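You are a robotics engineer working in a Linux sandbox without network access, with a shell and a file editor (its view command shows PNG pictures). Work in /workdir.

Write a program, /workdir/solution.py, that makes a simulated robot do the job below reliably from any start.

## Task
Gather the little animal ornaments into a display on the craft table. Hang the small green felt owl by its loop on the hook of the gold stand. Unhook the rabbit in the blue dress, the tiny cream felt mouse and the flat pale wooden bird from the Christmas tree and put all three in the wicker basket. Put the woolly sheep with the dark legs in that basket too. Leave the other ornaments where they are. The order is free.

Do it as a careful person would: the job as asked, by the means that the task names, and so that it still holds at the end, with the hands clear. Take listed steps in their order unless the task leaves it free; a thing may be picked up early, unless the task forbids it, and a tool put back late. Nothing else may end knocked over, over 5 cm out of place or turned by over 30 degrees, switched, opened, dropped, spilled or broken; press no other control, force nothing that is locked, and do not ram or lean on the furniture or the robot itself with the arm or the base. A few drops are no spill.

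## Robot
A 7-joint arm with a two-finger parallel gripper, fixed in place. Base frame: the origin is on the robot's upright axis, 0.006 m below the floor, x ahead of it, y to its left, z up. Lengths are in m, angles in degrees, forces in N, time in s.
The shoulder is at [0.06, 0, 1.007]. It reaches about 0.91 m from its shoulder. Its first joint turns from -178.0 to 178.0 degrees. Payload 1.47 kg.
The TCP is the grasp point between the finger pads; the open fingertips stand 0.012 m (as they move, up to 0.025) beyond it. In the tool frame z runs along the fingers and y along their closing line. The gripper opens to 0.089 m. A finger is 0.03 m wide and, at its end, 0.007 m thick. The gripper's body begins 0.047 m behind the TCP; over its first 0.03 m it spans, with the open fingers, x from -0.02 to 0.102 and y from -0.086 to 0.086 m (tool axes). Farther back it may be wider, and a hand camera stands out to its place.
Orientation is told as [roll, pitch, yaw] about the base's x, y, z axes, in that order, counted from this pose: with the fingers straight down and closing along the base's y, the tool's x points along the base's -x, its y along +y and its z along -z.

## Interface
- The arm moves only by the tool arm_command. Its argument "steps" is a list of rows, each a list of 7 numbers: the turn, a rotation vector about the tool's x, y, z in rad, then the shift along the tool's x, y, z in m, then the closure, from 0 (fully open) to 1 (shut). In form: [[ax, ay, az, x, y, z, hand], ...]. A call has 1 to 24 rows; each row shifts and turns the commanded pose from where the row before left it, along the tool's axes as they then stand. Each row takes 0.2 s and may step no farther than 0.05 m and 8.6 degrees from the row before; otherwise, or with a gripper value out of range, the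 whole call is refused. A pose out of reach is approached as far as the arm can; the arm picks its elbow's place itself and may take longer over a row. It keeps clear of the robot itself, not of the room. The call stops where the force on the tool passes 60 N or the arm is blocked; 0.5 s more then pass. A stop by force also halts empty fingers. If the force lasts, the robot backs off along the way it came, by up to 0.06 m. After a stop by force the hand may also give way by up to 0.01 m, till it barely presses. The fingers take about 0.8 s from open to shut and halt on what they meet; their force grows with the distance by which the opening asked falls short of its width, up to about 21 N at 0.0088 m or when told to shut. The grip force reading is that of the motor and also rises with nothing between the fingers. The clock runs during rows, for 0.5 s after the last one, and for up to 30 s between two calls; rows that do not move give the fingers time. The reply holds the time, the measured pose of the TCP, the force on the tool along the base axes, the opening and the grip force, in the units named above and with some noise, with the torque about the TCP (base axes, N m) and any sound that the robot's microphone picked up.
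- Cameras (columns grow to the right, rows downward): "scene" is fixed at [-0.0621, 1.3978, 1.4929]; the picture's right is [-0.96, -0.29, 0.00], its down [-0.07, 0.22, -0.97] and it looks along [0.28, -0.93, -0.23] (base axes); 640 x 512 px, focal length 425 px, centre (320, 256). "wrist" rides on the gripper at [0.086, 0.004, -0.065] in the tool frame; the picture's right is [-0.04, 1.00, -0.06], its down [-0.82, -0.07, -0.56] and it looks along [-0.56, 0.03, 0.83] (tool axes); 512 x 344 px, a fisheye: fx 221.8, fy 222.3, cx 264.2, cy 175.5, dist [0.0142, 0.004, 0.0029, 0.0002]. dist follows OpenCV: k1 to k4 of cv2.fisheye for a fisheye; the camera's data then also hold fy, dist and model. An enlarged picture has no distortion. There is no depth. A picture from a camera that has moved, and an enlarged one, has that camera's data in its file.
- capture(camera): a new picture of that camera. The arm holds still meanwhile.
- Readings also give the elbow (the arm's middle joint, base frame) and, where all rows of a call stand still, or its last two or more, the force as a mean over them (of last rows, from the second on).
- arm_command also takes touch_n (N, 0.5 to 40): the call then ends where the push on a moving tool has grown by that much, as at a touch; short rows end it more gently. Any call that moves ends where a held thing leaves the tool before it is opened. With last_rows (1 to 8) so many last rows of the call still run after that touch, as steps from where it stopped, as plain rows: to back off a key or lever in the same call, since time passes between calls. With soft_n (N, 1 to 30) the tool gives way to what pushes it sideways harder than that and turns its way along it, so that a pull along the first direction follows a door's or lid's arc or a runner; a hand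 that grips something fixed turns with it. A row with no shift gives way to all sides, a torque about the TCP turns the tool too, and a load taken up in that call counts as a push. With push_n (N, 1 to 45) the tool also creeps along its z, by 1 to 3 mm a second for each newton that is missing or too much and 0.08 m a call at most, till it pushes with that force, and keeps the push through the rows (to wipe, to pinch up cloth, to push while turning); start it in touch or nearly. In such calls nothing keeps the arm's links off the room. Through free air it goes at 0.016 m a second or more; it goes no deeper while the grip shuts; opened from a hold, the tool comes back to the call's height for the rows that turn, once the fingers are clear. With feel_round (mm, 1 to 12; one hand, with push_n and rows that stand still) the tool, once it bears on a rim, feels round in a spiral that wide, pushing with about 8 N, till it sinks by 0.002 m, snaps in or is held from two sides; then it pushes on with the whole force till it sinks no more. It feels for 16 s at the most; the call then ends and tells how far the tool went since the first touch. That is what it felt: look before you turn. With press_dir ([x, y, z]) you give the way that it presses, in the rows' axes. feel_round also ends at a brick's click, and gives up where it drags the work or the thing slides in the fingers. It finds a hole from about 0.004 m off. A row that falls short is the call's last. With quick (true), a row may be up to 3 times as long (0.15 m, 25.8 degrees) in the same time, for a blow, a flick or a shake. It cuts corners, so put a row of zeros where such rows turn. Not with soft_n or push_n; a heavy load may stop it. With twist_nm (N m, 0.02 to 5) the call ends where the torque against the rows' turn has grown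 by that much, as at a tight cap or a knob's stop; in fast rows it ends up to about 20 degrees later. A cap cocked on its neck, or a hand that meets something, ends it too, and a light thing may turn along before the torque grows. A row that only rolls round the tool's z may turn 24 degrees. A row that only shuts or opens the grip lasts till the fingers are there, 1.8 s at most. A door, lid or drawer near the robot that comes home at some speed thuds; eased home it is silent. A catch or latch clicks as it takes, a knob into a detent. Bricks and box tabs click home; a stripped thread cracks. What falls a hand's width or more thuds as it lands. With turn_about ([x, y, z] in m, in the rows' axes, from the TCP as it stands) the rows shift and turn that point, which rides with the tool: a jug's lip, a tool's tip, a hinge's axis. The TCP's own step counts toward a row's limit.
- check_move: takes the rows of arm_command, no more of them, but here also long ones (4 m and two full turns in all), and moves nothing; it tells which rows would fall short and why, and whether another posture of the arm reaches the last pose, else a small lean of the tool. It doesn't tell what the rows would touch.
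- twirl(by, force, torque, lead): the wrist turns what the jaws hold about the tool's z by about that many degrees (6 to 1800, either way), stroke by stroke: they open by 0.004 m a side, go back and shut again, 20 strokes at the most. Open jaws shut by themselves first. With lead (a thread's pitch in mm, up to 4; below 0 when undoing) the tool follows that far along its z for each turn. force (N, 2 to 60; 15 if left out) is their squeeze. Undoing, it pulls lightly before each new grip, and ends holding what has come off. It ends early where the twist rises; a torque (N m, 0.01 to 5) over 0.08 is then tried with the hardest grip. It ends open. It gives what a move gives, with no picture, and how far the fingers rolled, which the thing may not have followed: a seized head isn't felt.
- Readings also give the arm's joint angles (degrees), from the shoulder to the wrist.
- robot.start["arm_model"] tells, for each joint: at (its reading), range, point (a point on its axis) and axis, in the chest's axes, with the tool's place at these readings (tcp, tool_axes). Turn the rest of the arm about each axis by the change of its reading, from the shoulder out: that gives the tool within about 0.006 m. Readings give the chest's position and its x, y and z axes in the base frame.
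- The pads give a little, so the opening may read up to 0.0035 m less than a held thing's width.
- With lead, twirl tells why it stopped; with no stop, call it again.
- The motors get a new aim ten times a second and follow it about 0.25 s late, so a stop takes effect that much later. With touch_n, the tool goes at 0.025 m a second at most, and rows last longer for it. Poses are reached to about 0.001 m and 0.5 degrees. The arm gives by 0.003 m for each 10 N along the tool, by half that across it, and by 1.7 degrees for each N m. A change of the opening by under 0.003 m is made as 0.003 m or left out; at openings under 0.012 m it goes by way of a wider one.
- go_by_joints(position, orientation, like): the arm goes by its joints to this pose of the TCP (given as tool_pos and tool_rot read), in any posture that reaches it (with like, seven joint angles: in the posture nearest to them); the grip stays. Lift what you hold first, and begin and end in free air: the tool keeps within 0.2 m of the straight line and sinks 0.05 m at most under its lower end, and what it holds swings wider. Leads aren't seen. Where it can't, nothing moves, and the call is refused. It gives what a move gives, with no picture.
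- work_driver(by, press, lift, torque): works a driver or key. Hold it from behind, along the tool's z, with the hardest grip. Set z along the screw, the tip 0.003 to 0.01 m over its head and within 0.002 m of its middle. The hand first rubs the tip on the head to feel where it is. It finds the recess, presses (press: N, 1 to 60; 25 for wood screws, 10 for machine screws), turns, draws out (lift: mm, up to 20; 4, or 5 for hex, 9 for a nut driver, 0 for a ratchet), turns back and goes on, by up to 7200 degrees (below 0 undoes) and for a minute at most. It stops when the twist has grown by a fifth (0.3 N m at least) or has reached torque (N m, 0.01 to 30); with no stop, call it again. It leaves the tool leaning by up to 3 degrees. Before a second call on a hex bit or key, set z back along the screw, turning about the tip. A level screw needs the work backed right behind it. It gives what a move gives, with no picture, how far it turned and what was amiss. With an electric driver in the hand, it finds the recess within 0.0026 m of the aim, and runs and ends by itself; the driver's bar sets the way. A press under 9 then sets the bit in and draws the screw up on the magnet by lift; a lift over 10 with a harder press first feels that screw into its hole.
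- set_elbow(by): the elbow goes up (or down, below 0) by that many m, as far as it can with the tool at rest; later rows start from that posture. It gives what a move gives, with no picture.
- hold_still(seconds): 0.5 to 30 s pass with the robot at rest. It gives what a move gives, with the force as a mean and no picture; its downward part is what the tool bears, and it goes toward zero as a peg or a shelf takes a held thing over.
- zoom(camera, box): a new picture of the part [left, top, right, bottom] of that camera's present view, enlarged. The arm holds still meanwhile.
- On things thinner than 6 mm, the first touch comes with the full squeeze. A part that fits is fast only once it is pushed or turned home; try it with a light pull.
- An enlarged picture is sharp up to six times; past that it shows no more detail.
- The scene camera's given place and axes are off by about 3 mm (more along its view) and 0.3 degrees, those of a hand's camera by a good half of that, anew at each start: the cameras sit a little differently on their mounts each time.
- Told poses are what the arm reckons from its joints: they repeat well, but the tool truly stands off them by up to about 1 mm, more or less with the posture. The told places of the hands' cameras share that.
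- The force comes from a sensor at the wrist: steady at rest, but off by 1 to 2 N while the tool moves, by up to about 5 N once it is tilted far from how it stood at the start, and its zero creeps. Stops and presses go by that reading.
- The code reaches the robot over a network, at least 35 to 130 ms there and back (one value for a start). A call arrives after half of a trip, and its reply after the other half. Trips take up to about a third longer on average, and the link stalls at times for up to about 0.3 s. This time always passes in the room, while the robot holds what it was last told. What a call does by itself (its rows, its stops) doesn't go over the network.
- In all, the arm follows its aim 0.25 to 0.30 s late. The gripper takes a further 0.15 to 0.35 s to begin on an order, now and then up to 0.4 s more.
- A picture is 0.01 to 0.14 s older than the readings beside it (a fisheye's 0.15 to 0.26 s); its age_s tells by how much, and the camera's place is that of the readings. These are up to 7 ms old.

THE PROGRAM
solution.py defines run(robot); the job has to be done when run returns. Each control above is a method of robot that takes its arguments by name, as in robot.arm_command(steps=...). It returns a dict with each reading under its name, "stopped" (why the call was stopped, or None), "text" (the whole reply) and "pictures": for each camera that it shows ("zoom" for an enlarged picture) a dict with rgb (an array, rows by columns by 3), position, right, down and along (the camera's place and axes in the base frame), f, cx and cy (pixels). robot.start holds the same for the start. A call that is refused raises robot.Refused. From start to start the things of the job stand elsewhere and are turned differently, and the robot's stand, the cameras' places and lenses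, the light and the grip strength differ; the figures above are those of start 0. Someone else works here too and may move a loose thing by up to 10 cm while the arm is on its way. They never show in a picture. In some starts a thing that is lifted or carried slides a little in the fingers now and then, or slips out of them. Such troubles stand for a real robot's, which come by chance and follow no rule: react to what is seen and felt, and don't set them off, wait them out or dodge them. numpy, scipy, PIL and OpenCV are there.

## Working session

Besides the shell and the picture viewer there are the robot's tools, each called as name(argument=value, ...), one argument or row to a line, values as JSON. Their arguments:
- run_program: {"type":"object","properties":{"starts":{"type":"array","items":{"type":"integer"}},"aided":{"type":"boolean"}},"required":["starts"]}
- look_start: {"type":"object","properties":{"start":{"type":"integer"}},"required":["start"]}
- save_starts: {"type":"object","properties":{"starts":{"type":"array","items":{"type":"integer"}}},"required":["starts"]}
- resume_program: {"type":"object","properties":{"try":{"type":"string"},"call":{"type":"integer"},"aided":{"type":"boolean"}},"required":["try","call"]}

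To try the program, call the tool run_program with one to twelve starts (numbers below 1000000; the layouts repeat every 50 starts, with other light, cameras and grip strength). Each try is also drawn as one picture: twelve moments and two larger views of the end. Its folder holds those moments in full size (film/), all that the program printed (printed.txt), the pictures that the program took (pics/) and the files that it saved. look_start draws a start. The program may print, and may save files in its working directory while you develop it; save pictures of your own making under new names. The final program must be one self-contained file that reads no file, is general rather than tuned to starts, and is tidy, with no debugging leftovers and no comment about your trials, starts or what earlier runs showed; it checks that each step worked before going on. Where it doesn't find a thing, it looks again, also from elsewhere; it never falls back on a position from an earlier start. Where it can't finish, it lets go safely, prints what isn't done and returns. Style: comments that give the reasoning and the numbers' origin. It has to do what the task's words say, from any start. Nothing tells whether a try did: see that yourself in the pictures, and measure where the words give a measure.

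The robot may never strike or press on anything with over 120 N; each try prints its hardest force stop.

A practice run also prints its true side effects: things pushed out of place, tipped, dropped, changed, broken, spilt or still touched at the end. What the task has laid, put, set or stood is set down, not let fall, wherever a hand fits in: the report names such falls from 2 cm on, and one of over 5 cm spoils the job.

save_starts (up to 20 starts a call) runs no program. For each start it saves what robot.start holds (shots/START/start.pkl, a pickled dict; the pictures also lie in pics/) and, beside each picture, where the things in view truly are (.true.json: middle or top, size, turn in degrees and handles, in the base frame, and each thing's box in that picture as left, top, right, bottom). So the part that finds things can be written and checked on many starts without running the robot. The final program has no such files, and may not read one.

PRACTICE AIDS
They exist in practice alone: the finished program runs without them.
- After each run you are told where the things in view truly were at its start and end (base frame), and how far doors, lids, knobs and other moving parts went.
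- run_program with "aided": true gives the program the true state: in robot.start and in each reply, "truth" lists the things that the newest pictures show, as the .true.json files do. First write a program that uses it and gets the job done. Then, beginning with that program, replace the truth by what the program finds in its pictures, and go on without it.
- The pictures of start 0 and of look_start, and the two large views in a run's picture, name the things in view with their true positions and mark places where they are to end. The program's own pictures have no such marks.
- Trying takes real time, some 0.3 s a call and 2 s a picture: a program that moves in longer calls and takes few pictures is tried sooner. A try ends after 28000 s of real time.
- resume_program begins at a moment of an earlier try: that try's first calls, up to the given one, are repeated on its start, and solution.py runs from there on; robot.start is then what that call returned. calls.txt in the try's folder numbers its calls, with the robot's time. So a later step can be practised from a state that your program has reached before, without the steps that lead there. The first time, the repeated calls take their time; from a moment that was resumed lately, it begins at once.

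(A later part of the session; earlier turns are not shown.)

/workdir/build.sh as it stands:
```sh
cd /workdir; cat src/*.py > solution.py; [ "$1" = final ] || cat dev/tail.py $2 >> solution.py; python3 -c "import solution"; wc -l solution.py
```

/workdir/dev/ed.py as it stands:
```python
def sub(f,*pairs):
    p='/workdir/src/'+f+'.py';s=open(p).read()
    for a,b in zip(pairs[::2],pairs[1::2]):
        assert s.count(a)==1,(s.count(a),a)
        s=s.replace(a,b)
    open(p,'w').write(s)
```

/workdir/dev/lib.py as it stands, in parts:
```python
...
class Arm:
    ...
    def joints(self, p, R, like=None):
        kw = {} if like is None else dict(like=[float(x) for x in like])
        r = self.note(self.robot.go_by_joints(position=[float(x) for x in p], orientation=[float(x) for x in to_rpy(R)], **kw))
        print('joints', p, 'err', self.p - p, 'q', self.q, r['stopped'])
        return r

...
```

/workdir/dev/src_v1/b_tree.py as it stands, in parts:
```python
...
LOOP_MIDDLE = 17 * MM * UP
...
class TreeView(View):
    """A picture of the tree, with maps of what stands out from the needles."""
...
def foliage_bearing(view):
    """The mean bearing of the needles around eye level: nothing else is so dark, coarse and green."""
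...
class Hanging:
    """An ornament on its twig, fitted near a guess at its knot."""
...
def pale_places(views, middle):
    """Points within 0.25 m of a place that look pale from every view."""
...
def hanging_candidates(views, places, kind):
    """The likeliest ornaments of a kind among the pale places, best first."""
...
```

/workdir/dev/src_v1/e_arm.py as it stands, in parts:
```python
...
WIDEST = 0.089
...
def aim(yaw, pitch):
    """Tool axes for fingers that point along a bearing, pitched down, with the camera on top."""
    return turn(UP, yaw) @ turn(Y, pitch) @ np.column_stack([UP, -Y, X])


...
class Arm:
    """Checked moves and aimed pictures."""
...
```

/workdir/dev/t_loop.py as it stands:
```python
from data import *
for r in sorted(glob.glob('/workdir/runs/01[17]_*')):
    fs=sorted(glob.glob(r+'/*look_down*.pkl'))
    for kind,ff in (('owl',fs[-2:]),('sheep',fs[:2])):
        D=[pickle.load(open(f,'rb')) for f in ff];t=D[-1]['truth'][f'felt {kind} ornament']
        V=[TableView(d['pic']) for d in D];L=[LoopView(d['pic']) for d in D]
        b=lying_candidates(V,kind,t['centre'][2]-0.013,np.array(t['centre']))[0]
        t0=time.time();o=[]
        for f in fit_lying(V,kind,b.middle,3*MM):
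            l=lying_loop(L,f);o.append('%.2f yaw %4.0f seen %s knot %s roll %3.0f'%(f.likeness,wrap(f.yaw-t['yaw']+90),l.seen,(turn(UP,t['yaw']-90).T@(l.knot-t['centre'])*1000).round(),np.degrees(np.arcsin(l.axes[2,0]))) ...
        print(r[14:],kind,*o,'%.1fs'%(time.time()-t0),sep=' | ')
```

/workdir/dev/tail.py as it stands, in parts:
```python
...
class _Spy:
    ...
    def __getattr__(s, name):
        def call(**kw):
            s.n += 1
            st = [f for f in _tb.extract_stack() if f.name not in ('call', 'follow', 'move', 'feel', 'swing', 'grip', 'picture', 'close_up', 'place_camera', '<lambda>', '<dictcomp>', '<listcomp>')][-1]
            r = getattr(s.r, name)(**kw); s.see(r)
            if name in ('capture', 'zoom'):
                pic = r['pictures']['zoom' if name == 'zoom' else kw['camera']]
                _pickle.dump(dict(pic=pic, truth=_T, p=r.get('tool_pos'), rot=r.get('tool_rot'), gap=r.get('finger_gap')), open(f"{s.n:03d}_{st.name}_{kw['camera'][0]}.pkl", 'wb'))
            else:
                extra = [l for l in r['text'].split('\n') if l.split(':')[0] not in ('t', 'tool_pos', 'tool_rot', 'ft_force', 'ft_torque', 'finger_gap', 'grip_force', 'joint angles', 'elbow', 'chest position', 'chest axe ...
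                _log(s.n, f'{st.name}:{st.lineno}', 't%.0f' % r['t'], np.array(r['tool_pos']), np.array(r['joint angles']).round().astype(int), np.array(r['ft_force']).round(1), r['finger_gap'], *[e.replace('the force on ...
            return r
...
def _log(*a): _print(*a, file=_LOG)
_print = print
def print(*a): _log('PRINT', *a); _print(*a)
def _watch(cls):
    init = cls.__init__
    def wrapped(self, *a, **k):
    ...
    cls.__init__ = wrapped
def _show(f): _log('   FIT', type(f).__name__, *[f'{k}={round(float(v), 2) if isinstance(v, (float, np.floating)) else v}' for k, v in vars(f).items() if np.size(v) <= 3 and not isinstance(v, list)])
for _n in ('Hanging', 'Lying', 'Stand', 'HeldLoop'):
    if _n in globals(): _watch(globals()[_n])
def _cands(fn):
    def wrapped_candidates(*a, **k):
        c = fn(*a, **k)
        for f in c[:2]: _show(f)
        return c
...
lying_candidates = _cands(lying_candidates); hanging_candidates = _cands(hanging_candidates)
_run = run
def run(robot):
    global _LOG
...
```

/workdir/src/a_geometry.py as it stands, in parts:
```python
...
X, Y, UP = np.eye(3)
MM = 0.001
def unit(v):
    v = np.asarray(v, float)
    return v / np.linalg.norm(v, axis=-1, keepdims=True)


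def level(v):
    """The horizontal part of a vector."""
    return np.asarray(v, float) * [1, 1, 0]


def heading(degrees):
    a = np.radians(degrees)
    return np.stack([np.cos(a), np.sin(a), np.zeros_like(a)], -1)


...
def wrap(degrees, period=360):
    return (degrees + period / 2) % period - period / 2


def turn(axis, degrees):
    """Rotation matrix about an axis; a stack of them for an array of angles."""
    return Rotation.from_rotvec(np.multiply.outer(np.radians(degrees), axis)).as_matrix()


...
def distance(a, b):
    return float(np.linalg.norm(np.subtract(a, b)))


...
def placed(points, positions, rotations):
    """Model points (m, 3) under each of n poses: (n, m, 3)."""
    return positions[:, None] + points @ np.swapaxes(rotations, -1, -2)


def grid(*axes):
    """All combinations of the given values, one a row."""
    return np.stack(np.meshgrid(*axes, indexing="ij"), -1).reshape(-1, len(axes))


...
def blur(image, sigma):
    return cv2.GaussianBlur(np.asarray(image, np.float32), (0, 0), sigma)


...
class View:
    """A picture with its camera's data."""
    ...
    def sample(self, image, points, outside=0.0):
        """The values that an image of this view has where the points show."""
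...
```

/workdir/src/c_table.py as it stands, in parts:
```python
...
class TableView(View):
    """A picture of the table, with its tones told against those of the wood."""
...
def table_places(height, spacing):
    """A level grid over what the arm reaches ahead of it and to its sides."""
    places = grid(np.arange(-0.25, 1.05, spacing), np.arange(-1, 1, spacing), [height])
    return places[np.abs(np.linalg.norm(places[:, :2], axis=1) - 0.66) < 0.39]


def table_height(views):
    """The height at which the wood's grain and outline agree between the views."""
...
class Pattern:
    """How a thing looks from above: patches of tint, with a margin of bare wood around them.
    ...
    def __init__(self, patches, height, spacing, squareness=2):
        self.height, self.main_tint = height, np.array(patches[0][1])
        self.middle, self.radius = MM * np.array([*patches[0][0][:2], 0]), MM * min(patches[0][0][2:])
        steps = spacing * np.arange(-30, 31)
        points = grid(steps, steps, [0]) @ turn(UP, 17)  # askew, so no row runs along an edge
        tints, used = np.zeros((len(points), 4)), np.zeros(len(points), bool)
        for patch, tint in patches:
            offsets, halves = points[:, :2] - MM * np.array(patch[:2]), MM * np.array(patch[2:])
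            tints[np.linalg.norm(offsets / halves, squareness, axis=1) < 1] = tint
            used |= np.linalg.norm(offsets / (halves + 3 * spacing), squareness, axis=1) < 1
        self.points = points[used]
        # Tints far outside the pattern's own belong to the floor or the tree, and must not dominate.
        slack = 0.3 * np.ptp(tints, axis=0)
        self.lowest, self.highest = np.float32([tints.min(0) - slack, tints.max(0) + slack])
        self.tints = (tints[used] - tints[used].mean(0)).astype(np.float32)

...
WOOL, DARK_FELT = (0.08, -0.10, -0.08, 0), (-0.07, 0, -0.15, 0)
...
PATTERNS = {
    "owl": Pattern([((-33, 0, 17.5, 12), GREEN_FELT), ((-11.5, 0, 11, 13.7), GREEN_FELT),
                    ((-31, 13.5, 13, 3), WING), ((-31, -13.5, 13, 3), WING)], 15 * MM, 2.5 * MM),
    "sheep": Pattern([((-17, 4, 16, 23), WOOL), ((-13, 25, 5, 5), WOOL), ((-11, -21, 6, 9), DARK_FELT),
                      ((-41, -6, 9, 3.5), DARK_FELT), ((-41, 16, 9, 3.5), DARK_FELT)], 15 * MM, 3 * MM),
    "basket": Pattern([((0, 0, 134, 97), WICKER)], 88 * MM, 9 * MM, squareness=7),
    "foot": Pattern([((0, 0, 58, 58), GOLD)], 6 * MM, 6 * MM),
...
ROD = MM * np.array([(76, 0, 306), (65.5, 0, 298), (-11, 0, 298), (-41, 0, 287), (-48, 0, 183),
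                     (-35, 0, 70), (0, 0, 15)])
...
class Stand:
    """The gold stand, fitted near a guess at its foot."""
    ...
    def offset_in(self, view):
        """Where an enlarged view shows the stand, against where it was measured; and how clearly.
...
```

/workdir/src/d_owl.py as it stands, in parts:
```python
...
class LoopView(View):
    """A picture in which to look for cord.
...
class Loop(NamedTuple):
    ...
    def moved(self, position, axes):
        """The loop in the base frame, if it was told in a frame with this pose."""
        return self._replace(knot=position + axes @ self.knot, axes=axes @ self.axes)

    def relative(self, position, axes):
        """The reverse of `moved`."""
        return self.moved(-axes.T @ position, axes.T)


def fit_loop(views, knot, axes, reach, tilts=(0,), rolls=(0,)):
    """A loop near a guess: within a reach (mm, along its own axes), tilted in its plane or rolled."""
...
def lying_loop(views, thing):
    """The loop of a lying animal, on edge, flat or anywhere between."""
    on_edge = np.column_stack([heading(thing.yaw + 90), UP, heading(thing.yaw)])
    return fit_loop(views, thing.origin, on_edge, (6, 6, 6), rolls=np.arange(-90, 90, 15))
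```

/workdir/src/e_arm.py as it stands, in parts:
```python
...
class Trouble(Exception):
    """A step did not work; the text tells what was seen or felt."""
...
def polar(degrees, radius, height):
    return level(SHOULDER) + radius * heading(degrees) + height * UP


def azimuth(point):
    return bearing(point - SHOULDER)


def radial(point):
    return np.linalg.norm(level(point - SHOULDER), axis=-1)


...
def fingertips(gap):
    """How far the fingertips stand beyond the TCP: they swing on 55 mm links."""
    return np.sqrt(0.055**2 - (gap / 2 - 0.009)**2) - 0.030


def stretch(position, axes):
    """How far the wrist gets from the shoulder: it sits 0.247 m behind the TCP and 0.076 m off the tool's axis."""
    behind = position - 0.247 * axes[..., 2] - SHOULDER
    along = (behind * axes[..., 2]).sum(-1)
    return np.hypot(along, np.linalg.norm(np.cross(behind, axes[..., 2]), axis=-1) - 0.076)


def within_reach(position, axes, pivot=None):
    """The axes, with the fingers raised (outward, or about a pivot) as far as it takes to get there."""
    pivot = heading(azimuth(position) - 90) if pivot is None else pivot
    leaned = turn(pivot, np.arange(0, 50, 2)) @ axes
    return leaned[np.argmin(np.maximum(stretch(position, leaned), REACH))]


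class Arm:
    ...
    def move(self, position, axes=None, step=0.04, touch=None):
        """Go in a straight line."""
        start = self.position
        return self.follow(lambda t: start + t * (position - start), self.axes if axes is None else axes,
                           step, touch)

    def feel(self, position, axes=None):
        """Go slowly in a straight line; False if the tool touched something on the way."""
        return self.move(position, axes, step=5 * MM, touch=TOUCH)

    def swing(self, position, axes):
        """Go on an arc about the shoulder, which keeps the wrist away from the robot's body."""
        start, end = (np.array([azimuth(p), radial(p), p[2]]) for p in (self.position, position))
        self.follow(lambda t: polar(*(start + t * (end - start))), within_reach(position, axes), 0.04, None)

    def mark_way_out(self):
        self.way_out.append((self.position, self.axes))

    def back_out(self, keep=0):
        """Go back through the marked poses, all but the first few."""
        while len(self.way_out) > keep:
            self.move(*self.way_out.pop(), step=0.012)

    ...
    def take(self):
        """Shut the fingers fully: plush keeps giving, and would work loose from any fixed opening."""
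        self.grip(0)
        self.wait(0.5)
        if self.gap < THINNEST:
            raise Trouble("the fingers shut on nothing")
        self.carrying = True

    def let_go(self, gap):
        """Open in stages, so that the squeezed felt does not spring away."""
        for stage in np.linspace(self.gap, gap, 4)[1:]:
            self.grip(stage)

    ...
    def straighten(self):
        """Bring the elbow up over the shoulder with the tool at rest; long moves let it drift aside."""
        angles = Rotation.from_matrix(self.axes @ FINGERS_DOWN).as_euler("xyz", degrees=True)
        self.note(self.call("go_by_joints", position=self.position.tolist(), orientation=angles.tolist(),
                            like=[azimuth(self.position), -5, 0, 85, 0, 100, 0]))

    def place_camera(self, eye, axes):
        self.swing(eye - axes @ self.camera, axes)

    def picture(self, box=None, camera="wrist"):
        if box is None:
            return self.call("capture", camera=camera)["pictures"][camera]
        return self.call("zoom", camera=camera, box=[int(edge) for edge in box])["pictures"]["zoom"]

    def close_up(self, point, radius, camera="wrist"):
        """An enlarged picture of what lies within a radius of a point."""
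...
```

```bash
cd /workdir && rm src/f_job.py && cat > src/f_room.py <<'E'


# ----------------------------------------------------------------------------
# Room for the hand
# ----------------------------------------------------------------------------

BASKET_FLOOR, BASKET_RIM = 8 * MM, 0.10  # over the table


class Animal(NamedTuple):
    """All in mm, as measured on the things."""
    grip: float  # how far from the knot the pads take it
    width: float  # between the pads, unsqueezed
    balls: list  # its shape, as (place along its length from the knot, radius), from feet to loop


ANIMALS = {
    "sheep": Animal(20, 50, [(-42, 15), (-20, 22), (15, 15)]),
    "mouse": Animal(25, 18, [(-25, 10), (-5, 7), (17, 15)]),
    "bird": Animal(14, 10, [(-19, 22), (17, 16)]),
    "rabbit": Animal(86, 46, [(-118, 10), (-88, 21), (-63, 17), (-33, 12), (-13, 9), (17, 16)]),
    "owl": Animal(26, 30, [(-28, 22), (17, 16)]),
}


def hand_outline(gap):
    """Corners of the fingers, knuckles, body and camera in the tool's frame."""
    knuckles = 0.055 + 0.35 * gap
    return np.vstack([grid([-0.015, 0.015], [-gap / 2 - 0.008, gap / 2 + 0.008], [fingertips(gap)]),
                      grid([-0.02, 0.02], [-knuckles, 0, knuckles], [-0.03, -0.055, -0.077]),
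                      grid([-0.04, 0.04], [-0.06, 0, 0.06], [-0.07]),
                      grid([0.05, 0.075, 0.102], [-0.035, 0.035], [-0.047, -0.077])])


def hand_depth(axes, gap):
    """How far the hand reaches down under the TCP."""
    return -(axes[..., 2, :] @ hand_outline(gap).T).min(-1)


def outside_box(points, halves, corner=0.025):
    """The level distance from a box with rounded corners; negative inside it."""
    beyond = np.abs(points[..., :2]) - halves + corner
    return np.linalg.norm(beyond.clip(0), axis=-1) + beyond.max(-1).clip(None, 0) - corner


def room_in_basket(points):
    """How far points (in the basket's frame) are from its sloping wall, taken a few percent small."""
    halves = [0.095, 0.060] + np.clip(points[..., 2:] / BASKET_RIM, 0, 1) * [0.022, 0.020]
    return np.maximum(-outside_box(points, halves), points[..., 2] - BASKET_RIM)


def basket_frame(basket, table):
    return level(basket.middle) + table * UP, turn(UP, basket.yaw)


def table_grip(place, yaws, gap, basket, foot):
    """Tool axes for a grip at a place on the table, leaning if the basket, the stand or the reach ask it."""
    rows = grid(yaws, [0, -10, 10, -20, 20], [0, -7, 7, -14, 14])
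    axes = aim(rows[:, 0], 90 + rows[:, 1]) @ turn(X, rows[:, 2])
    places = place + hand_depth(axes, gap)[:, None] * UP
    hand = placed(hand_outline(gap), places, axes)
    origin, R = basket_frame(basket, place[2])
    room = np.minimum(np.maximum(outside_box((hand - origin) @ R, [0.137, 0.1]), hand[..., 2] - place[2] - BASKET_RIM),
                      np.linalg.norm(level(hand - foot.middle), axis=-1) - 0.055).min(1)
    room = np.minimum(room, REACH + 0.012 - stretch(places + 0.05 * UP, axes))
    roll = np.abs(wrap(rows[:, 0] - azimuth(place)))
    return axes[np.argmax(np.minimum(room, 0.012) / MM - np.abs(rows[:, 1:]) @ [0.1, 0.3] - 0.01 * roll)]


def free_spot(basket, table, taken, balls, gap):
    """The tool pose that lays a thing on the basket's floor, clear of the wall and of what is taken."""
    rows = grid(np.arange(-0.07, 0.071, 0.01), np.arange(-0.04, 0.041, 0.01), [0, 90, 180, 270], [0, 12, 24])
    # The wrist rolls freely for a good quarter turn to either side.
    rows = rows[np.abs(wrap(basket.yaw + rows[:, 2] - azimuth(basket.middle))) <= 100]
    axes = aim(rows[:, 2], 90 - rows[:, 3])
    places = level(rows[:, :3]) + (BASKET_FLOOR + hand_depth(axes, gap))[:, None] * UP
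    offsets, radii = balls.T
    middles = placed(np.outer(offsets, X) + [0, 0, 0.008], places, axes)
    origin, R = basket_frame(basket, table)
    room = np.min([room_in_basket(placed(hand_outline(gap), places, axes)).min(1),
                   (room_in_basket(middles) - radii).min(1) + 4 * MM,
                   REACH + 0.012 - stretch(origin + places @ R.T + BASKET_RIM * UP, R @ axes)], 0)
    covered = np.linalg.norm(middles[:, :, None, :2] - taken[:, :2], axis=-1) < radii[:, None] + 8 * MM
    # Room for the hand comes first. Small things go outward, to leave the middle to the long rabbit.
    merit = (np.minimum(room, 0.012) / MM - 0.15 * covered.any(1).sum(1) - 0.005 * rows[:, 3]**2
             + np.abs(middles[:, :-1, :2].mean(1)) @ [10, 40])
    best = np.argmax(merit)
    return origin + R @ places[best], R @ axes[best]


def taken_floor(view, basket, table):
    """The points of the basket's floor (in its frame) where something less yellow than wicker lies."""
    points = grid(np.arange(-0.1, 0.101, 5 * MM), np.arange(-0.065, 0.066, 5 * MM), [BASKET_FLOOR + 0.01])
    origin, R = basket_frame(basket, table)
    gold = view.sample(blur(view.gold, 1.5), origin + points @ R.T)
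    return points[gold < 0.2 * np.median(gold)]


def bare_spot(view, table):
    """The place on the table, within easy reach, with the most bare wood around it."""
    places = table_places(table, 0.01)
    bare = (view.sample(blur(view.wood, 2), places) > 0.8) & (radial(places) < 0.72)
    if not bare.any():
        raise Trouble("no bare spot was seen on the table")
    return places[bare][np.argmax(KDTree(places[~bare]).query(places[bare])[0])]
E
cat > src/g_job.py <<'E'


# ----------------------------------------------------------------------------
# The job
# ----------------------------------------------------------------------------

# The least scores at which a thing counts as found in a close look.
LYING_LIKENESS = {"sheep": 0.55, "owl": 0.55, "mouse": 0.4, "bird": 0.4, "rabbit": 0.4, "basket": 0.45}
HANGING_LIKENESS = {"mouse": 0.5, "bird": 0.68, "rabbit": 0.33}


class Job:
    def __init__(self, robot):
        self.arm = Arm(robot)
        self.at_tree = False
        self.table = None  # its height
        self.table_end = 15.0  # the bearing of its right end; until it is seen, where to look for it
        self.table_views, self.tree_views = [], []
        self.table_surveys = self.tree_surveys = 0
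        self.basket = self.foot = None
        self.lying = {"sheep", "owl"}  # the animals to look for on the table

    # Getting about

    def unwind(self):
        """Leave the start pose, rolling the wrist toward the middle of its range."""
        arm = self.arm
        way = -np.sign(arm.joints[6])
        arm.move(arm.position + 0.3 * (self.hub() - arm.position), arm.axes @ turn(UP, 20 * way))
        arm.move(self.hub(), arm.axes @ turn(UP, 90 * way))

    def hub(self):
        """Free air over the table's near edge, higher than the stand."""
        return polar(self.table_end + 25, 0.42, 1.22)

    def pass_gate(self):
        """Beside the tree there is room to turn the hand between level and down."""
        self.arm.swing(polar(self.table_end, 0.36, 1.5), aim(self.table_end, 10))

    def face_tree(self, degrees):
        """With the arm folded, the fingers stay a hand's length short of the twigs."""
        self.at_tree = True
        self.arm.swing(polar(degrees, 0.31, 1.51), aim(degrees, 0))

    def to_table(self):
        arm = self.arm
        arm.back_out()
        if self.at_tree:
            self.face_tree(azimuth(arm.position))
            self.pass_gate()
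            self.at_tree = False
        arm.swing(self.hub(), aim(azimuth(self.hub()), 90))
        arm.straighten()

    def to_tree(self, degrees):
        if not self.at_tree:
            self.to_table()
            self.pass_gate()
        self.face_tree(degrees)

    # Finding things on the table

    def survey_table(self):
        """Picture the table from four places, other ones each time."""
        arm = self.arm
        self.to_table()
        if self.table is None:
            arm.swing(self.hub(), aim(azimuth(self.hub()) + 20 * self.table_surveys, 60))
            view, places = TableView(arm.picture()), table_places(0.75, 0.01)  # at a table's usual height
            bare = view.sample(blur(view.wood, 4), places) > 0.9
            if bare.sum() > 100:
                self.table_end = np.percentile([azimuth(place) for place in places[bare]], 1)
        start = self.table_end + (0, 20, 8)[self.table_surveys % 3]
        self.table_surveys += 1
        views = []
        for degrees, radius, height in ((40, 0.47, 1.25), (30, 0.35, 1.15), (15, 0.47, 1.25), (5, 0.35, 1.15)):
            arm.swing(polar(start + degrees, radius, height), aim(start + degrees, 60))
            views.append(TableView(arm.picture()))
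        self.table_views, self.table = views, self.table or table_height(views)
        self.basket, self.foot = (lying_candidates(views, kind, self.table)[0] for kind in ("basket", "foot"))

    def find(self, name, look):
        """The result of a close look; if there is none, that of another after a new survey."""
        for again in (not self.table_views, True):
            if again:
                self.survey_table()
            found = look()
            if found is not None:
                return found
        raise Trouble(f"the {name} was not seen on the table")

    def look_at_animal(self, kind):
        """An animal on the table and its loop, each of its likeliest places seen from two sides."""
        for guess in lying_candidates(self.table_views, kind, self.table)[:2]:
            out, pictures = azimuth(guess.middle), []
            # The hand stays nearer to the robot than the stand is, whatever it looks at.
            over = polar(out, min(radial(guess.middle), radial(self.foot.middle) - 0.15), self.table + 0.24)
            for aside in (0.07, -0.04):
                self.arm.place_camera(over + aside * heading(out + 90), aim(out, 72))
                pictures.append(self.arm.close_up(guess.middle, 0.12))
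            views = [TableView(picture) for picture in pictures]
            middle = lying_candidates(views, kind, self.table, guess.middle)[0].middle
            fits = {other: fit_lying(views, other, middle, 4 * MM) for other in self.lying}
            if fits[kind][0].likeness >= max(LYING_LIKENESS[kind], *(fit[0].likeness for fit in fits.values())):
                # A body looks much the same from either end; its loop tells which is the head.
                ways = [(fit, lying_loop([LoopView(picture) for picture in pictures], fit)) for fit in fits[kind]]
                return max(ways, key=lambda way: way[0].likeness + way[1].seen.mean())
        return None

    def look_at_basket(self):
        """Measure the basket anew, and tell which parts of its floor are taken."""
        place = self.basket.middle
        for _ in range(3):
            # From straight above, the outline is the rim. The hand leans aside, out of the way.
            self.arm.place_camera(level(place) + (self.table + 0.35) * UP, aim(azimuth(place), 75) @ turn(X, 30))
            view = TableView(self.arm.picture())
            basket = lying_candidates([view], "basket", self.table, place)[0]
            if basket.likeness < 0.25:
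                break
            if distance(level(basket.middle), level(place)) < 0.03 and basket.likeness > LYING_LIKENESS["basket"]:
                self.basket = basket
                return taken_floor(view, basket, self.table)
            place = basket.middle
        return None

    def look_at_stand(self):
        foot = level(self.foot.middle) + self.table * UP
        views, out, top = [], azimuth(foot), foot + ROD[1, 2] * UP
        for aside, up in ((-0.04, 0.17), (0.05, 0.22), (0.14, 0.17)):
            self.arm.place_camera(top - 0.2 * heading(out) + aside * heading(out + 90) + up * UP, aim(out, 45))
            views.append(TableView(self.arm.close_up(top, 0.13)))
        stand = Stand(views, foot)
        return stand if stand.score > 0.7 else None

    # Taking and laying down

    def pick_up(self, kind):
        """Lift an animal off the table; give its loop in the tool's frame."""
        arm, animal = self.arm, ANIMALS[kind]
        arm.closure = 0.0
        thing, loop = self.find(kind, lambda: self.look_at_animal(kind))
        opening = min(max(animal.width, 30) * MM + 0.028, WIDEST)
        along = heading(thing.yaw)
        place = thing.middle + along * (along @ (thing.origin - thing.middle) - animal.grip * MM)
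        place[2] -= PATTERNS[kind].height
        # The owl's loop has to be on the camera's side, which is up when it is hung.
        axes = table_grip(place, [thing.yaw] if kind == "owl" else [thing.yaw, thing.yaw + 180], opening,
                          self.basket, self.foot)
        down = place + hand_depth(axes, opening) * UP
        arm.closure = 1 - opening / WIDEST
        arm.swing(down + 0.12 * UP, axes)
        last_look = fit_lying([TableView(arm.close_up(thing.middle, 0.1))], kind, thing.middle, 4 * MM)[0]
        if distance(last_look.middle, thing.middle) > 0.01 or last_look.likeness < 0.6 * thing.likeness:
            raise Trouble("it no longer lies where it was seen")
        arm.mark_way_out()
        clear = arm.feel(down + 0.05 * UP, axes)
        arm.mark_way_out()
        if not clear or arm.feel(down - 0.015 * UP) or arm.position[2] > down[2] + 0.012:
            raise Trouble("the fingers did not meet the table where it was seen")
        self.table = arm.position[2] - hand_depth(axes, opening)
        # The fingertips come forward as they shut.
        arm.move(level(arm.position) + (self.table + hand_depth(axes, 0.025) + 1.5 * MM) * UP)
        loop = loop.relative(arm.position, arm.axes)
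        arm.take()
        arm.back_out()
        return loop

    def lay_in_basket(self, kind, way_round):
        arm, animal = self.arm, ANIMALS[kind]
        balls = MM * (np.array(animal.balls) + [animal.grip, 0]) * [way_round, 1]
        opening, blocked = (animal.width + 11) * MM, np.zeros((0, 3))
        for _ in range(3):
            taken = self.find("basket", self.look_at_basket)
            place, axes = free_spot(self.basket, self.table, np.vstack([taken, blocked]), balls, opening)
            arm.swing(place + 0.15 * UP, axes)
            arm.mark_way_out()
            if arm.feel(place + BASKET_RIM * UP, axes):
                arm.mark_way_out()
                arm.feel(place - 6 * MM * UP)
            # It may come to rest on the other animals; a touch any higher is the wall or the rim.
            if arm.position[2] < place[2] + 0.04:
                break
            origin, R = basket_frame(self.basket, self.table)
            blocked = np.vstack([blocked, [(place - origin) @ R] * 50])
            arm.back_out()
        else:
            raise Trouble("the hand could not get down into the basket")
        arm.let_go(opening)
        arm.back_out()
        arm.closure = 0.0
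        now = self.find("basket", self.look_at_basket)
        print("taken", kind, len(taken), len(now))

    def set_down(self):
        """Put whatever is between the fingers on a bare part of the table."""
        arm = self.arm
        arm.swing(self.hub(), aim(azimuth(self.hub()), 60))
        place = bare_spot(TableView(arm.picture()), self.table)
        arm.swing(place + 0.17 * UP, aim(azimuth(place), 85))
        arm.mark_way_out()
        arm.feel(place)
        arm.let_go(0.06)
        self.to_table()

    # The tree

    def survey_tree(self):
        """Picture the tree's near side from four places, other ones each time."""
        arm, degrees = self.arm, self.table_end - 55
        for _ in range(3):
            self.to_tree(degrees)
            seen = foliage_bearing(View(arm.picture()))
            degrees = degrees - 20 if seen is None else seen
        up = (0, -0.04, 0.03)[self.tree_surveys % 3]
        self.tree_surveys += 1
        views = []
        for aside, height in ((0.0, 1.54), (-0.06, 1.48), (-0.12, 1.56), (-0.17, 1.5)):
            arm.swing(polar(degrees, 0.29, height + up) + aside * heading(degrees + 90),
                      aim(degrees - 150 * aside - 8, 0))
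            views.append(TreeView(arm.picture([140, 0, 390, 250])))
        self.tree_views, self.pale = views, pale_places(views, polar(degrees - 5, 0.56, 1.52))

    def find_hanging(self, kind):
        """An ornament on the tree, each of its likeliest places seen from three sides."""
        arm, depth = self.arm, ANIMALS[kind].grip * MM
        for again in (not self.tree_views, True):
            if again:
                self.survey_tree()
            for guess in hanging_candidates(self.tree_views, self.pale, kind)[:2]:
                if guess.body < HANGING_LIKENESS[kind] - 0.1:
                    continue
                out, views = azimuth(guess.knot), []
                self.to_tree(out)
                for aside, up in ((0.04, 0.0), (-0.03, 0.06), (-0.1, 0.0)):
                    arm.place_camera(guess.knot - 0.18 * heading(out) + aside * heading(out + 90) + up * UP,
                                     aim(out - 120 * aside, 0))
                    views.append(TreeView(arm.close_up(guess.knot + (0.005 - 0.6 * depth) * UP, 0.045 + 0.6 * depth)))
                thing = Hanging(views, kind, guess.knot, 8 * MM)
                if thing.body > HANGING_LIKENESS[kind] and thing.loop > 0.2:
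                    return thing
        return None

    def unhook(self, thing):
        """Take an ornament by its body and draw its loop off over the twig's end."""
        arm, animal, out = self.arm, ANIMALS[thing.kind], azimuth(thing.knot)
        inward = out + wrap(thing.loop_yaw - out, 180)
        # Along the twig the way is clear of other twigs; the wrist follows that as far as it can.
        yaw = np.clip(inward, out - 40, out + 40)
        if thing.kind == "bird":
            yaw += 0.4 * wrap(thing.plate_yaw + 90 - yaw, 180)  # it turns on its twig for the rest
        place = thing.knot - animal.grip * MM * UP - 8 * MM * heading(yaw)
        # Lifted so far, the loop has the twig at its widest part.
        lift = 13 * MM * UP
        axes = within_reach(place + lift, aim(yaw, 0), pivot=heading(yaw - 90))
        opening = {"mouse": 0.045, "bird": 0.055, "rabbit": 0.075}[thing.kind]
        arm.closure = 1 - opening / WIDEST
        arm.move(place - 0.09 * heading(yaw), axes)
        arm.mark_way_out()
        if not arm.feel(place) and distance(arm.position, place) > 5 * MM:
            raise Trouble("the hand met a twig")
        try:
            arm.take()
            arm.move(place + lift, step=4 * MM)
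            if not self.draw(-0.05 * heading(inward)) or not self.draw(-0.05 * heading(yaw)):
                arm.move(place + lift, step=5 * MM)
                arm.move(place, step=4 * MM)
                raise Trouble("its loop did not come off the twig")
        except Trouble:
            arm.let_go(opening)
            raise
        arm.way_out.clear()

    def draw(self, shift):
        """Pull gently, stepping aside from whatever rubs. False if the way stays barred."""
        arm, along = self.arm, unit(shift)
        goal, at_rest = arm.position + shift, arm.force
        for _ in range(5):
            if arm.feel(goal):
                return True
            push = arm.force - at_rest
            aside = 2 * MM * unit(push - (push @ along) * along + 0.1 * UP)
            arm.move(arm.position + aside - MM * along)
            goal = goal + aside
        return False

    # The owl

    def hang_owl(self, loop):
        """Thread the held owl's loop (told in the tool's frame) over the hook, and let it hang."""
        arm = self.arm
        arm.swing(arm.position + 0.06 * UP, aim(azimuth(arm.position), 90))
        arm.straighten()
        stand = self.find("stand", self.look_at_stand)
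        out, seat = azimuth(stand.tip), stand.bend - 0.012 * stand.out

        # The hand's camera sees the loop edge on. The fixed one sees its face, but sits less true
        # on its mount, so it is aligned on the stand first.
        backdrop = TableView(arm.close_up(stand.tip, 0.08, "scene"))
        offset, clarity = stand.offset_in(backdrop)
        print("scene", offset, clarity)

        def views(middle):
            wrist = LoopView(arm.close_up(middle, 0.045))
            if clarity < 0.5:
                return [wrist]
            scene = LoopView(arm.close_up(stand.tip, 0.08, "scene"), backdrop)
            scene.eye -= offset
            return [wrist, scene]

        def measured():
            guess = loop.moved(arm.position, arm.axes)
            fit = fit_loop(views(guess.knot + guess.axes @ LOOP_MIDDLE), guess.knot, guess.axes, (6, 15, 15),
                           tilts=np.arange(-36, 37, 12))
            if fit.seen.max() < 0.4:
                raise Trouble("the loop was not seen in the hand")
            return fit.relative(arm.position, arm.axes)

        def holding(point, height):
            """The tool pose that squares the loop to the hook, with the point so high over its knot."""
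            rows = grid(np.arange(-35, 36), np.arange(-20, 21))
            R = aim(out + rows[:, 0], rows[:, 1])
            square = np.abs(R @ loop.axes[:, 0] @ stand.out) + R @ loop.axes[:, 2] @ UP
            R = R[np.argmax(square + 0.3 * R[:, :, 2] @ heading(out))]
            return point - R @ (loop.knot + height * loop.axes[:, 2]), R

        place, axes = holding(stand.tip + 0.025 * stand.out, 18 * MM)
        # The wrist bends over from down to level only while it stays in the arm's plane.
        arm.swing(polar(out, radial(place) - 0.17, place[2] + 0.12), aim(out, 45))
        arm.mark_way_out()
        arm.swing(polar(out, radial(place) - 0.15, place[2]), aim(out, 0))
        arm.mark_way_out()
        arm.move(place - 0.08 * axes[:, 2], axes)
        arm.mark_way_out()
        if not arm.feel(place):
            raise Trouble("the hand met something on its way to the hook")

        for _ in range(3):
            loop = measured()
            for point in stand.tip + 0.02 * stand.out, stand.tip + 0.004 * stand.out, stand.bend + 2 * MM * UP, seat:
                arm.mark_way_out()
                if not arm.feel(*holding(point, 18 * MM)):
                    break
            else:
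                loop = measured()
                now = loop.moved(arm.position, arm.axes)
                miss = now.axes.T @ (seat - now.knot) - LOOP_MIDDLE
                shift, sharpness = stand.offset_in(TableView(arm.close_up(seat, 0.045)))
                print("threaded", miss, shift, sharpness)
                if np.linalg.norm(miss[1:]) < 0.01:
                    break
            arm.back_out(keep=3)
        else:
            raise Trouble("the loop did not go over the hook")

        arm.feel(arm.position + seat - now.knot - 29 * MM * now.axes[:, 2])
        del arm.way_out[2:]
        arm.let_go(0.055)
        arm.move(arm.position - 0.1 * arm.axes[:, 2], step=0.012)
        hanging = fit_loop(views(seat - 0.012 * UP), seat - 0.03 * UP, turn(UP, stand.yaw), (15, 4.5, 4.5),
                           rolls=np.arange(-60, 61, 15))
        if hanging.seen.mean() < 0.35:
            raise Trouble("it was not seen on the hook after letting go")

    # The whole

    def gather(self, kind):
        """Bring one animal to its place from wherever it is now."""
        if not self.table_views:
            self.survey_table()
        thing = None if kind in self.lying else self.find_hanging(kind)
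        if thing:
            self.unhook(thing)
        # From here on, a thing that gets lost is looked for on the table.
        self.lying.add(kind)
        if self.at_tree:
            self.to_table()
        if thing:
            self.lay_in_basket(kind, 1)
        elif kind == "owl":
            self.hang_owl(self.pick_up(kind))
        else:
            self.lay_in_basket(kind, np.sign(self.pick_up(kind).axes[0, 2]))

    def recover(self):
        """Get back to the hub with empty fingers."""
        for _ in range(3):
            try:
                self.to_table()
                if self.arm.closure == 1 and self.arm.gap > 0.5 * MM:
                    self.set_down()
                return
            except Trouble as trouble:
                print(f"On the way back: {trouble}.")

    def attempt(self, kind):
        for _ in range(3):
            try:
                self.gather(kind)
                return True
            except Trouble as trouble:
                print(f"The {kind}: {trouble}.")
                self.recover()
        return False


def run(robot):
    job = Job(robot)
    job.unwind()
    undone = []
    # The owl comes last, so that nothing shakes the stand once it hangs.
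    for kind in ANIMALS:
        if not job.attempt(kind):
            undone.append(kind)
        job.lying.discard(kind)
    job.recover()
    print(f"Not done: the {', the '.join(undone)}." if undone else "All five animals are in their places.")
E
cd dev; python3 - <<'E'
from ed import *
sub('c_table','''        self.middle, self.radius = MM * np.array([*patches[0][0][:2], 0]), MM * min(patches[0][0][2:])
        steps = spacing * np.arange(-30, 31)
''','''        self.radius = MM * min(patches[0][0][2:])
        steps = spacing * np.arange(-40, 41)
''','''        self.points = points[used]
''','''        self.points, self.middle = points[used], points[tints.any(1)].mean(0)
''','''    "basket": Pattern(''','''    "mouse": Pattern([((-24, 0, 12, 7), WOOL), ((-6, 0, 7, 6), WOOL)], 7 * MM, 2 * MM),
    "bird": Pattern([((-18, 0, 12, 24), WOOL)], 4 * MM, 2.5 * MM),
    "rabbit": Pattern([((-80, 0, 33, 20), (0.04, -0.2, -0.25, 0)), ((-33, 0, 10, 11), WOOL)], 20 * MM, 4 * MM),
    "basket": Pattern(''')
s=open('tail.py').read()
s=s.replace("'call', 'follow',","'call', 'wait', 'back_out', 'let_go', 'follow',")
s=s.replace("for k, v in vars(f).items()","for k, v in (f._asdict() if hasattr(f, '_asdict') else vars(f)).items()")
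s=s.replace("('Hanging', 'Lying', 'Stand', 'HeldLoop')","('Hanging', 'Stand')")
s=s.replace("def _show(f): _log('   FIT', type(f).__name__,","def _show(f, tag=''): _log('   FIT', type(f).__name__, tag,")
s=s.replace("for f in c[:2]: _show(f)","for f in c[:2]: _show(f, f'{a[1] if isinstance(a[1], str) else \"far\"}/{len(a[0])}')")
s=s.replace("_run = run\n","""def _fits(fn):
    def wrapped(*a, **k):
        c = fn(*a, **k)
        if not any(f.name.endswith('_candidates') for f in _tb.extract_stack()):
            _show(*((c[0], f'fit:{a[1]}/{len(a[0])}') if isinstance(c, list) else (c, _tb.extract_stack()[-2].name)))
        return c
    return wrapped
fit_lying = _fits(fit_lying); fit_loop = _fits(fit_loop)
_run = run
""")
s=s.replace("def print(*a): _log('PRINT', *a); _print(*a)","def print(*a):\n    _log('PRINT', *a)\n    if len(a) == 1: _print(str(a[0])[:150])")
open('tail.py','w').write(s)
E
cd ..; sh build.sh; cd dev; python3 t_loop.py | grep owl | cut -c1-150
```

```text
1329 solution.py
011_start10 | owl | 0.79 yaw   -3 seen [0.42 0.82] knot [ 6. -2. -3.] roll  -0 | 0.73 yaw -177 seen [0.28 0.07] knot [-45.  -2.  -5.] roll  -1 | 0.5s
011_start14 | owl | 0.74 yaw   -2 seen [0.52 0.64] knot [8. 1. 5.] roll  13 | 0.69 yaw  179 seen [0.17 0.07] knot [-42.   5.   3.] roll  -1 | 0.5s
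011_start21 | owl | 0.76 yaw   -5 seen [0.54 0.68] knot [ 9. -1. -2.] roll  14 | 0.71 yaw  176 seen [0.23 0.08] knot [-41.  -4.  -6.] roll  16 | 0.5s
011_start53 | owl | 0.78 yaw   -5 seen [0.76 0.74] knot [ 5. -1. -1.] roll  15 | 0.73 yaw  176 seen [0.25 0.04] knot [-45.   4. -12.] roll  -2 | 0.5s
017_start1 | owl | 0.79 yaw   -6 seen [0.66 0.72] knot [ 7. -1.  0.] roll  14 | 0.74 yaw  176 seen [0.26 0.07] knot [-44.   4.  -5.] roll  -2 | 0.5s
017_start11 | owl | 0.78 yaw   -5 seen [0.6  0.64] knot [ 7. -1.  2.] roll  15 | 0.72 yaw  174 seen [0.23 0.07] knot [-42.  -6.  -5.] roll  25 | 0.5s
017_start2 | owl | 0.74 yaw   -3 seen [0.64 0.44] knot [ 2. -1.  8.] roll  14 | 0.68 yaw  177 seen [0.28 0.09] knot [-46.   4.  -8.] roll  -0 | 0.5s
017_start4 | owl | 0.75 yaw   -3 seen [0.55 0.64] knot [ 6. -5. -3.] roll  14 | 0.70 yaw  177 seen [0.25 0.09] knot [-44.  -9. -12.] roll  25 | 0.5s
017_start5 | owl | 0.75 yaw   -3 seen [0.77 0.7 ] knot [7. 1. 9.] roll   0 | 0.70 yaw  178 seen [0.12 0.05] knot [-42.   2.  -0.] roll  -1 | 0.5s
017_start6 | owl | 0.74 yaw   -4 seen [0.62 0.56] knot [ 6. -3. -1.] roll  14 | 0.69 yaw  176 seen [0.1  0.22] knot [-37.   9.   3.] roll   9 | 0.5s
017_start64 | owl | 0.76 yaw   -5 seen [0.69 0.69] knot [ 9. -1.  0.] roll  15 | 0.71 yaw  177 seen [0.28 0.19] knot [-32. -11.   2.] roll  -2 | 0.4s
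017_start7 | owl | 0.75 yaw   -5 seen [0.68 0.67] knot [ 6. -0. -1.] roll  15 | 0.70 yaw  176 seen [0.22 0.09] knot [-43.  -5. -11.] roll  23 | 0.5s
017_start8 | owl | 0.74 yaw   -2 seen [0.65 0.66] knot [ 6. -1.  4.] roll  15 | 0.70 yaw  173 seen [0.24 0.06] knot [-44.   3.  -6.] roll  -3 | 0.5s
017_start9 | owl | 0.77 yaw   -5 seen [0.64 0.65] knot [5. 1. 6.] roll  15 | 0.72 yaw  177 seen [0.3  0.18] knot [-37.  -8.   5.] roll  -5 | 0.6s
```

run_program(
  starts=[60,64,53,2],
  aided=true,
)

```text
start 60: the program ran to its end; ended at 430 s after 232 calls; force stops 0; side effects: owl on the floor; picture: runs/019_start60/film.png
truly, at the start (base frame, m): felt owl ornament middle [0.407, 0.582, 0.78], turned 54.0 degrees; display stand hook top [0.491, 0.744, 1.069], turned -114.0 degrees; wicker basket middle [0.181, 0.68, 0.816], turned -14.0 degrees; felt rabbit ornament middle [0.656, 0.003, 1.597], turned -40.0 degrees; felt mouse ornament middle [0.626, 0.079, 1.525], turned -40.0 degrees; felt sheep ornament middle [0.352, 0.474, 0.779], turned 54.0 degrees; large lace bow middle [0.511, -0.051, 1.133], turned -40.0 degrees; large ribbon bow middle [0.54, -0.128, 1.246], turned -40.0 degrees; pink paper honeycomb drop middle [0.577, -0.117, 1.071], turned -40.0 degrees; knitted skate ornament middle [0.608, -0.17, 1.332], turned -40.0 degrees; white paper honeycomb drop middle [0.569, -0.229, 1.056], turned -40.0 degrees; large bead garland middle [0.733, -0.123, 1.23]
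truly, at the end (base frame, m): felt owl ornament middle [0.183, 0.186, 0.02], turned -99.0 degrees; display stand hook top [0.491, 0.744, 1.069], turned -114.0 degrees; wooden bird ornament middle [0.28, 0.661, 0.805], turned -141.0 degrees; wicker basket middle [0.185, 0.68, 0.816], turned -13.0 degrees; felt rabbit ornament middle [0.171, 0.702, 0.798], turned -88.0 degrees; felt mouse ornament middle [0.174, 0.706, 0.788], turned 145.0 degrees; felt sheep ornament middle [0.207, 0.717, 0.787], turned -176.0 degrees
truly, parts that move: right table drawer slides from 0 (shut) to 320 (open) mm: 0 at the start, 0 to 0 on the way, 0 at the end; green fold-out ornament cover turns from 0 (shut) to 355 (open) degrees: -0 at the start, -0 to -0 on the way, -0 at the end
The owl: it slipped from the fingers.
The owl: the owl was not seen on the table.
The owl: the owl was not seen on the table.
Not done: the owl.

start 64: the program ran to its end; ended at 364 s after 200 calls; force stops 0; side effects: none; picture: runs/019_start64/film.png
truly, at the start (base frame, m): felt owl ornament middle [0.569, 0.015, 0.766], turned 0.0 degrees; display stand hook top [0.803, 0.018, 1.055], turned 163.0 degrees; wooden bird ornament middle [0.267, -0.451, 1.384], turned -93.0 degrees; wicker basket middle [0.535, 0.295, 0.799], turned 103.0 degrees; felt rabbit ornament middle [0.261, -0.536, 1.582], turned -93.0 degrees; felt mouse ornament middle [0.304, -0.466, 1.51], turned -92.0 degrees; felt sheep ornament middle [0.444, -0.007, 0.765], turned 4.0 degrees
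truly, at the end (base frame, m): felt owl ornament middle [0.806, 0.027, 1.016], turned 109.0 degrees; display stand hook top [0.803, 0.018, 1.055], turned 163.0 degrees; wooden bird ornament middle [0.554, 0.226, 0.793], turned 118.0 degrees; wicker basket middle [0.536, 0.296, 0.799], turned 102.0 degrees; felt rabbit ornament middle [0.533, 0.344, 0.79], turned -56.0 degrees; felt mouse ornament middle [0.559, 0.332, 0.773], turned -86.0 degrees; felt sheep ornament middle [0.569, 0.282, 0.773], turned 111.0 degrees
truly, parts that move: green fold-out ornament cover turns from 0 (shut) to 355 (open) degrees: -0 at the start, -0 to -0 on the way, -0 at the end; brown fold-out ornament cover turns from 0 (shut) to 355 (open) degrees: 354.8 at the start, 354.8 to 354.8 on the way, 354.8 at the end
All five animals are in their places.

start 53: the program ran to its end; ended at 371 s after 206 calls; force stops 0; side effects: none; picture: runs/019_start53/film.png
truly, at the start (base frame, m): felt owl ornament middle [0.524, 0.017, 0.772], turned 4.0 degrees; display stand hook top [0.719, 0.054, 1.061], turned -158.0 degrees; wicker basket middle [0.461, 0.336, 0.807], turned -65.0 degrees; felt rabbit ornament middle [0.268, -0.561, 1.589], turned -87.0 degrees; felt mouse ornament middle [0.303, -0.487, 1.517], turned -87.0 degrees; felt sheep ornament middle [0.405, -0.019, 0.771], turned 5.0 degrees
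truly, at the end (base frame, m): felt owl ornament middle [0.715, 0.064, 1.022], turned 141.0 degrees; display stand hook top [0.719, 0.054, 1.061], turned -158.0 degrees; wooden bird ornament middle [0.504, 0.263, 0.799], turned 153.0 degrees; wicker basket middle [0.463, 0.334, 0.807], turned -64.0 degrees; felt rabbit ornament middle [0.476, 0.303, 0.796], turned -66.0 degrees; felt mouse ornament middle [0.475, 0.356, 0.779], turned 104.0 degrees; felt sheep ornament middle [0.493, 0.333, 0.779], turned 126.0 degrees
truly, parts that move: green fold-out ornament cover turns from 0 (shut) to 355 (open) degrees: -0 at the start, -0 to -0 on the way, -0 at the end
All five animals are in their places.

start 2: the program ran to its end; ended at 349 s after 200 calls; force stops 0; side effects: none; picture: runs/019_start2/film.png
truly, at the start (base frame, m): felt owl ornament middle [0.391, 0.319, 0.782], turned 46.0 degrees; display stand hook top [0.502, 0.495, 1.071], turned -152.0 degrees; wooden bird ornament middle [0.532, -0.219, 1.399], turned -45.0 degrees; wicker basket middle [0.162, 0.462, 0.817], turned -10.0 degrees; felt rabbit ornament middle [0.591, -0.28, 1.598], turned -45.0 degrees; felt mouse ornament middle [0.568, -0.202, 1.526], turned -45.0 degrees; felt sheep ornament middle [0.328, 0.213, 0.781], turned 48.0 degrees; large lace bow middle [0.442, -0.322, 1.135], turned -45.0 degrees; teal paper honeycomb ball middle [0.695, 0.002, 1.311], turned -45.0 degrees; large ribbon bow middle [0.465, -0.401, 1.247], turned -45.0 degrees; pink paper honeycomb drop middle [0.503, -0.393, 1.072], turned -45.0 degrees
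truly, at the end (base frame, m): felt owl ornament middle [0.496, 0.504, 1.032], turned 155.0 degrees; display stand hook top [0.502, 0.495, 1.071], turned -151.0 degrees; wooden bird ornament middle [0.243, 0.455, 0.808], turned -159.0 degrees; wicker basket middle [0.164, 0.466, 0.817], turned -10.0 degrees; felt rabbit ornament middle [0.199, 0.467, 0.806], turned 2.0 degrees; felt mouse ornament middle [0.227, 0.481, 0.785], turned 147.0 degrees; felt sheep ornament middle [0.161, 0.501, 0.789], turned 168.0 degrees
truly, parts that move: green fold-out ornament cover turns from 0 (shut) to 355 (open) degrees: -0 at the start, -0 to -0 on the way, -0 at the end
All five animals are in their places.
```

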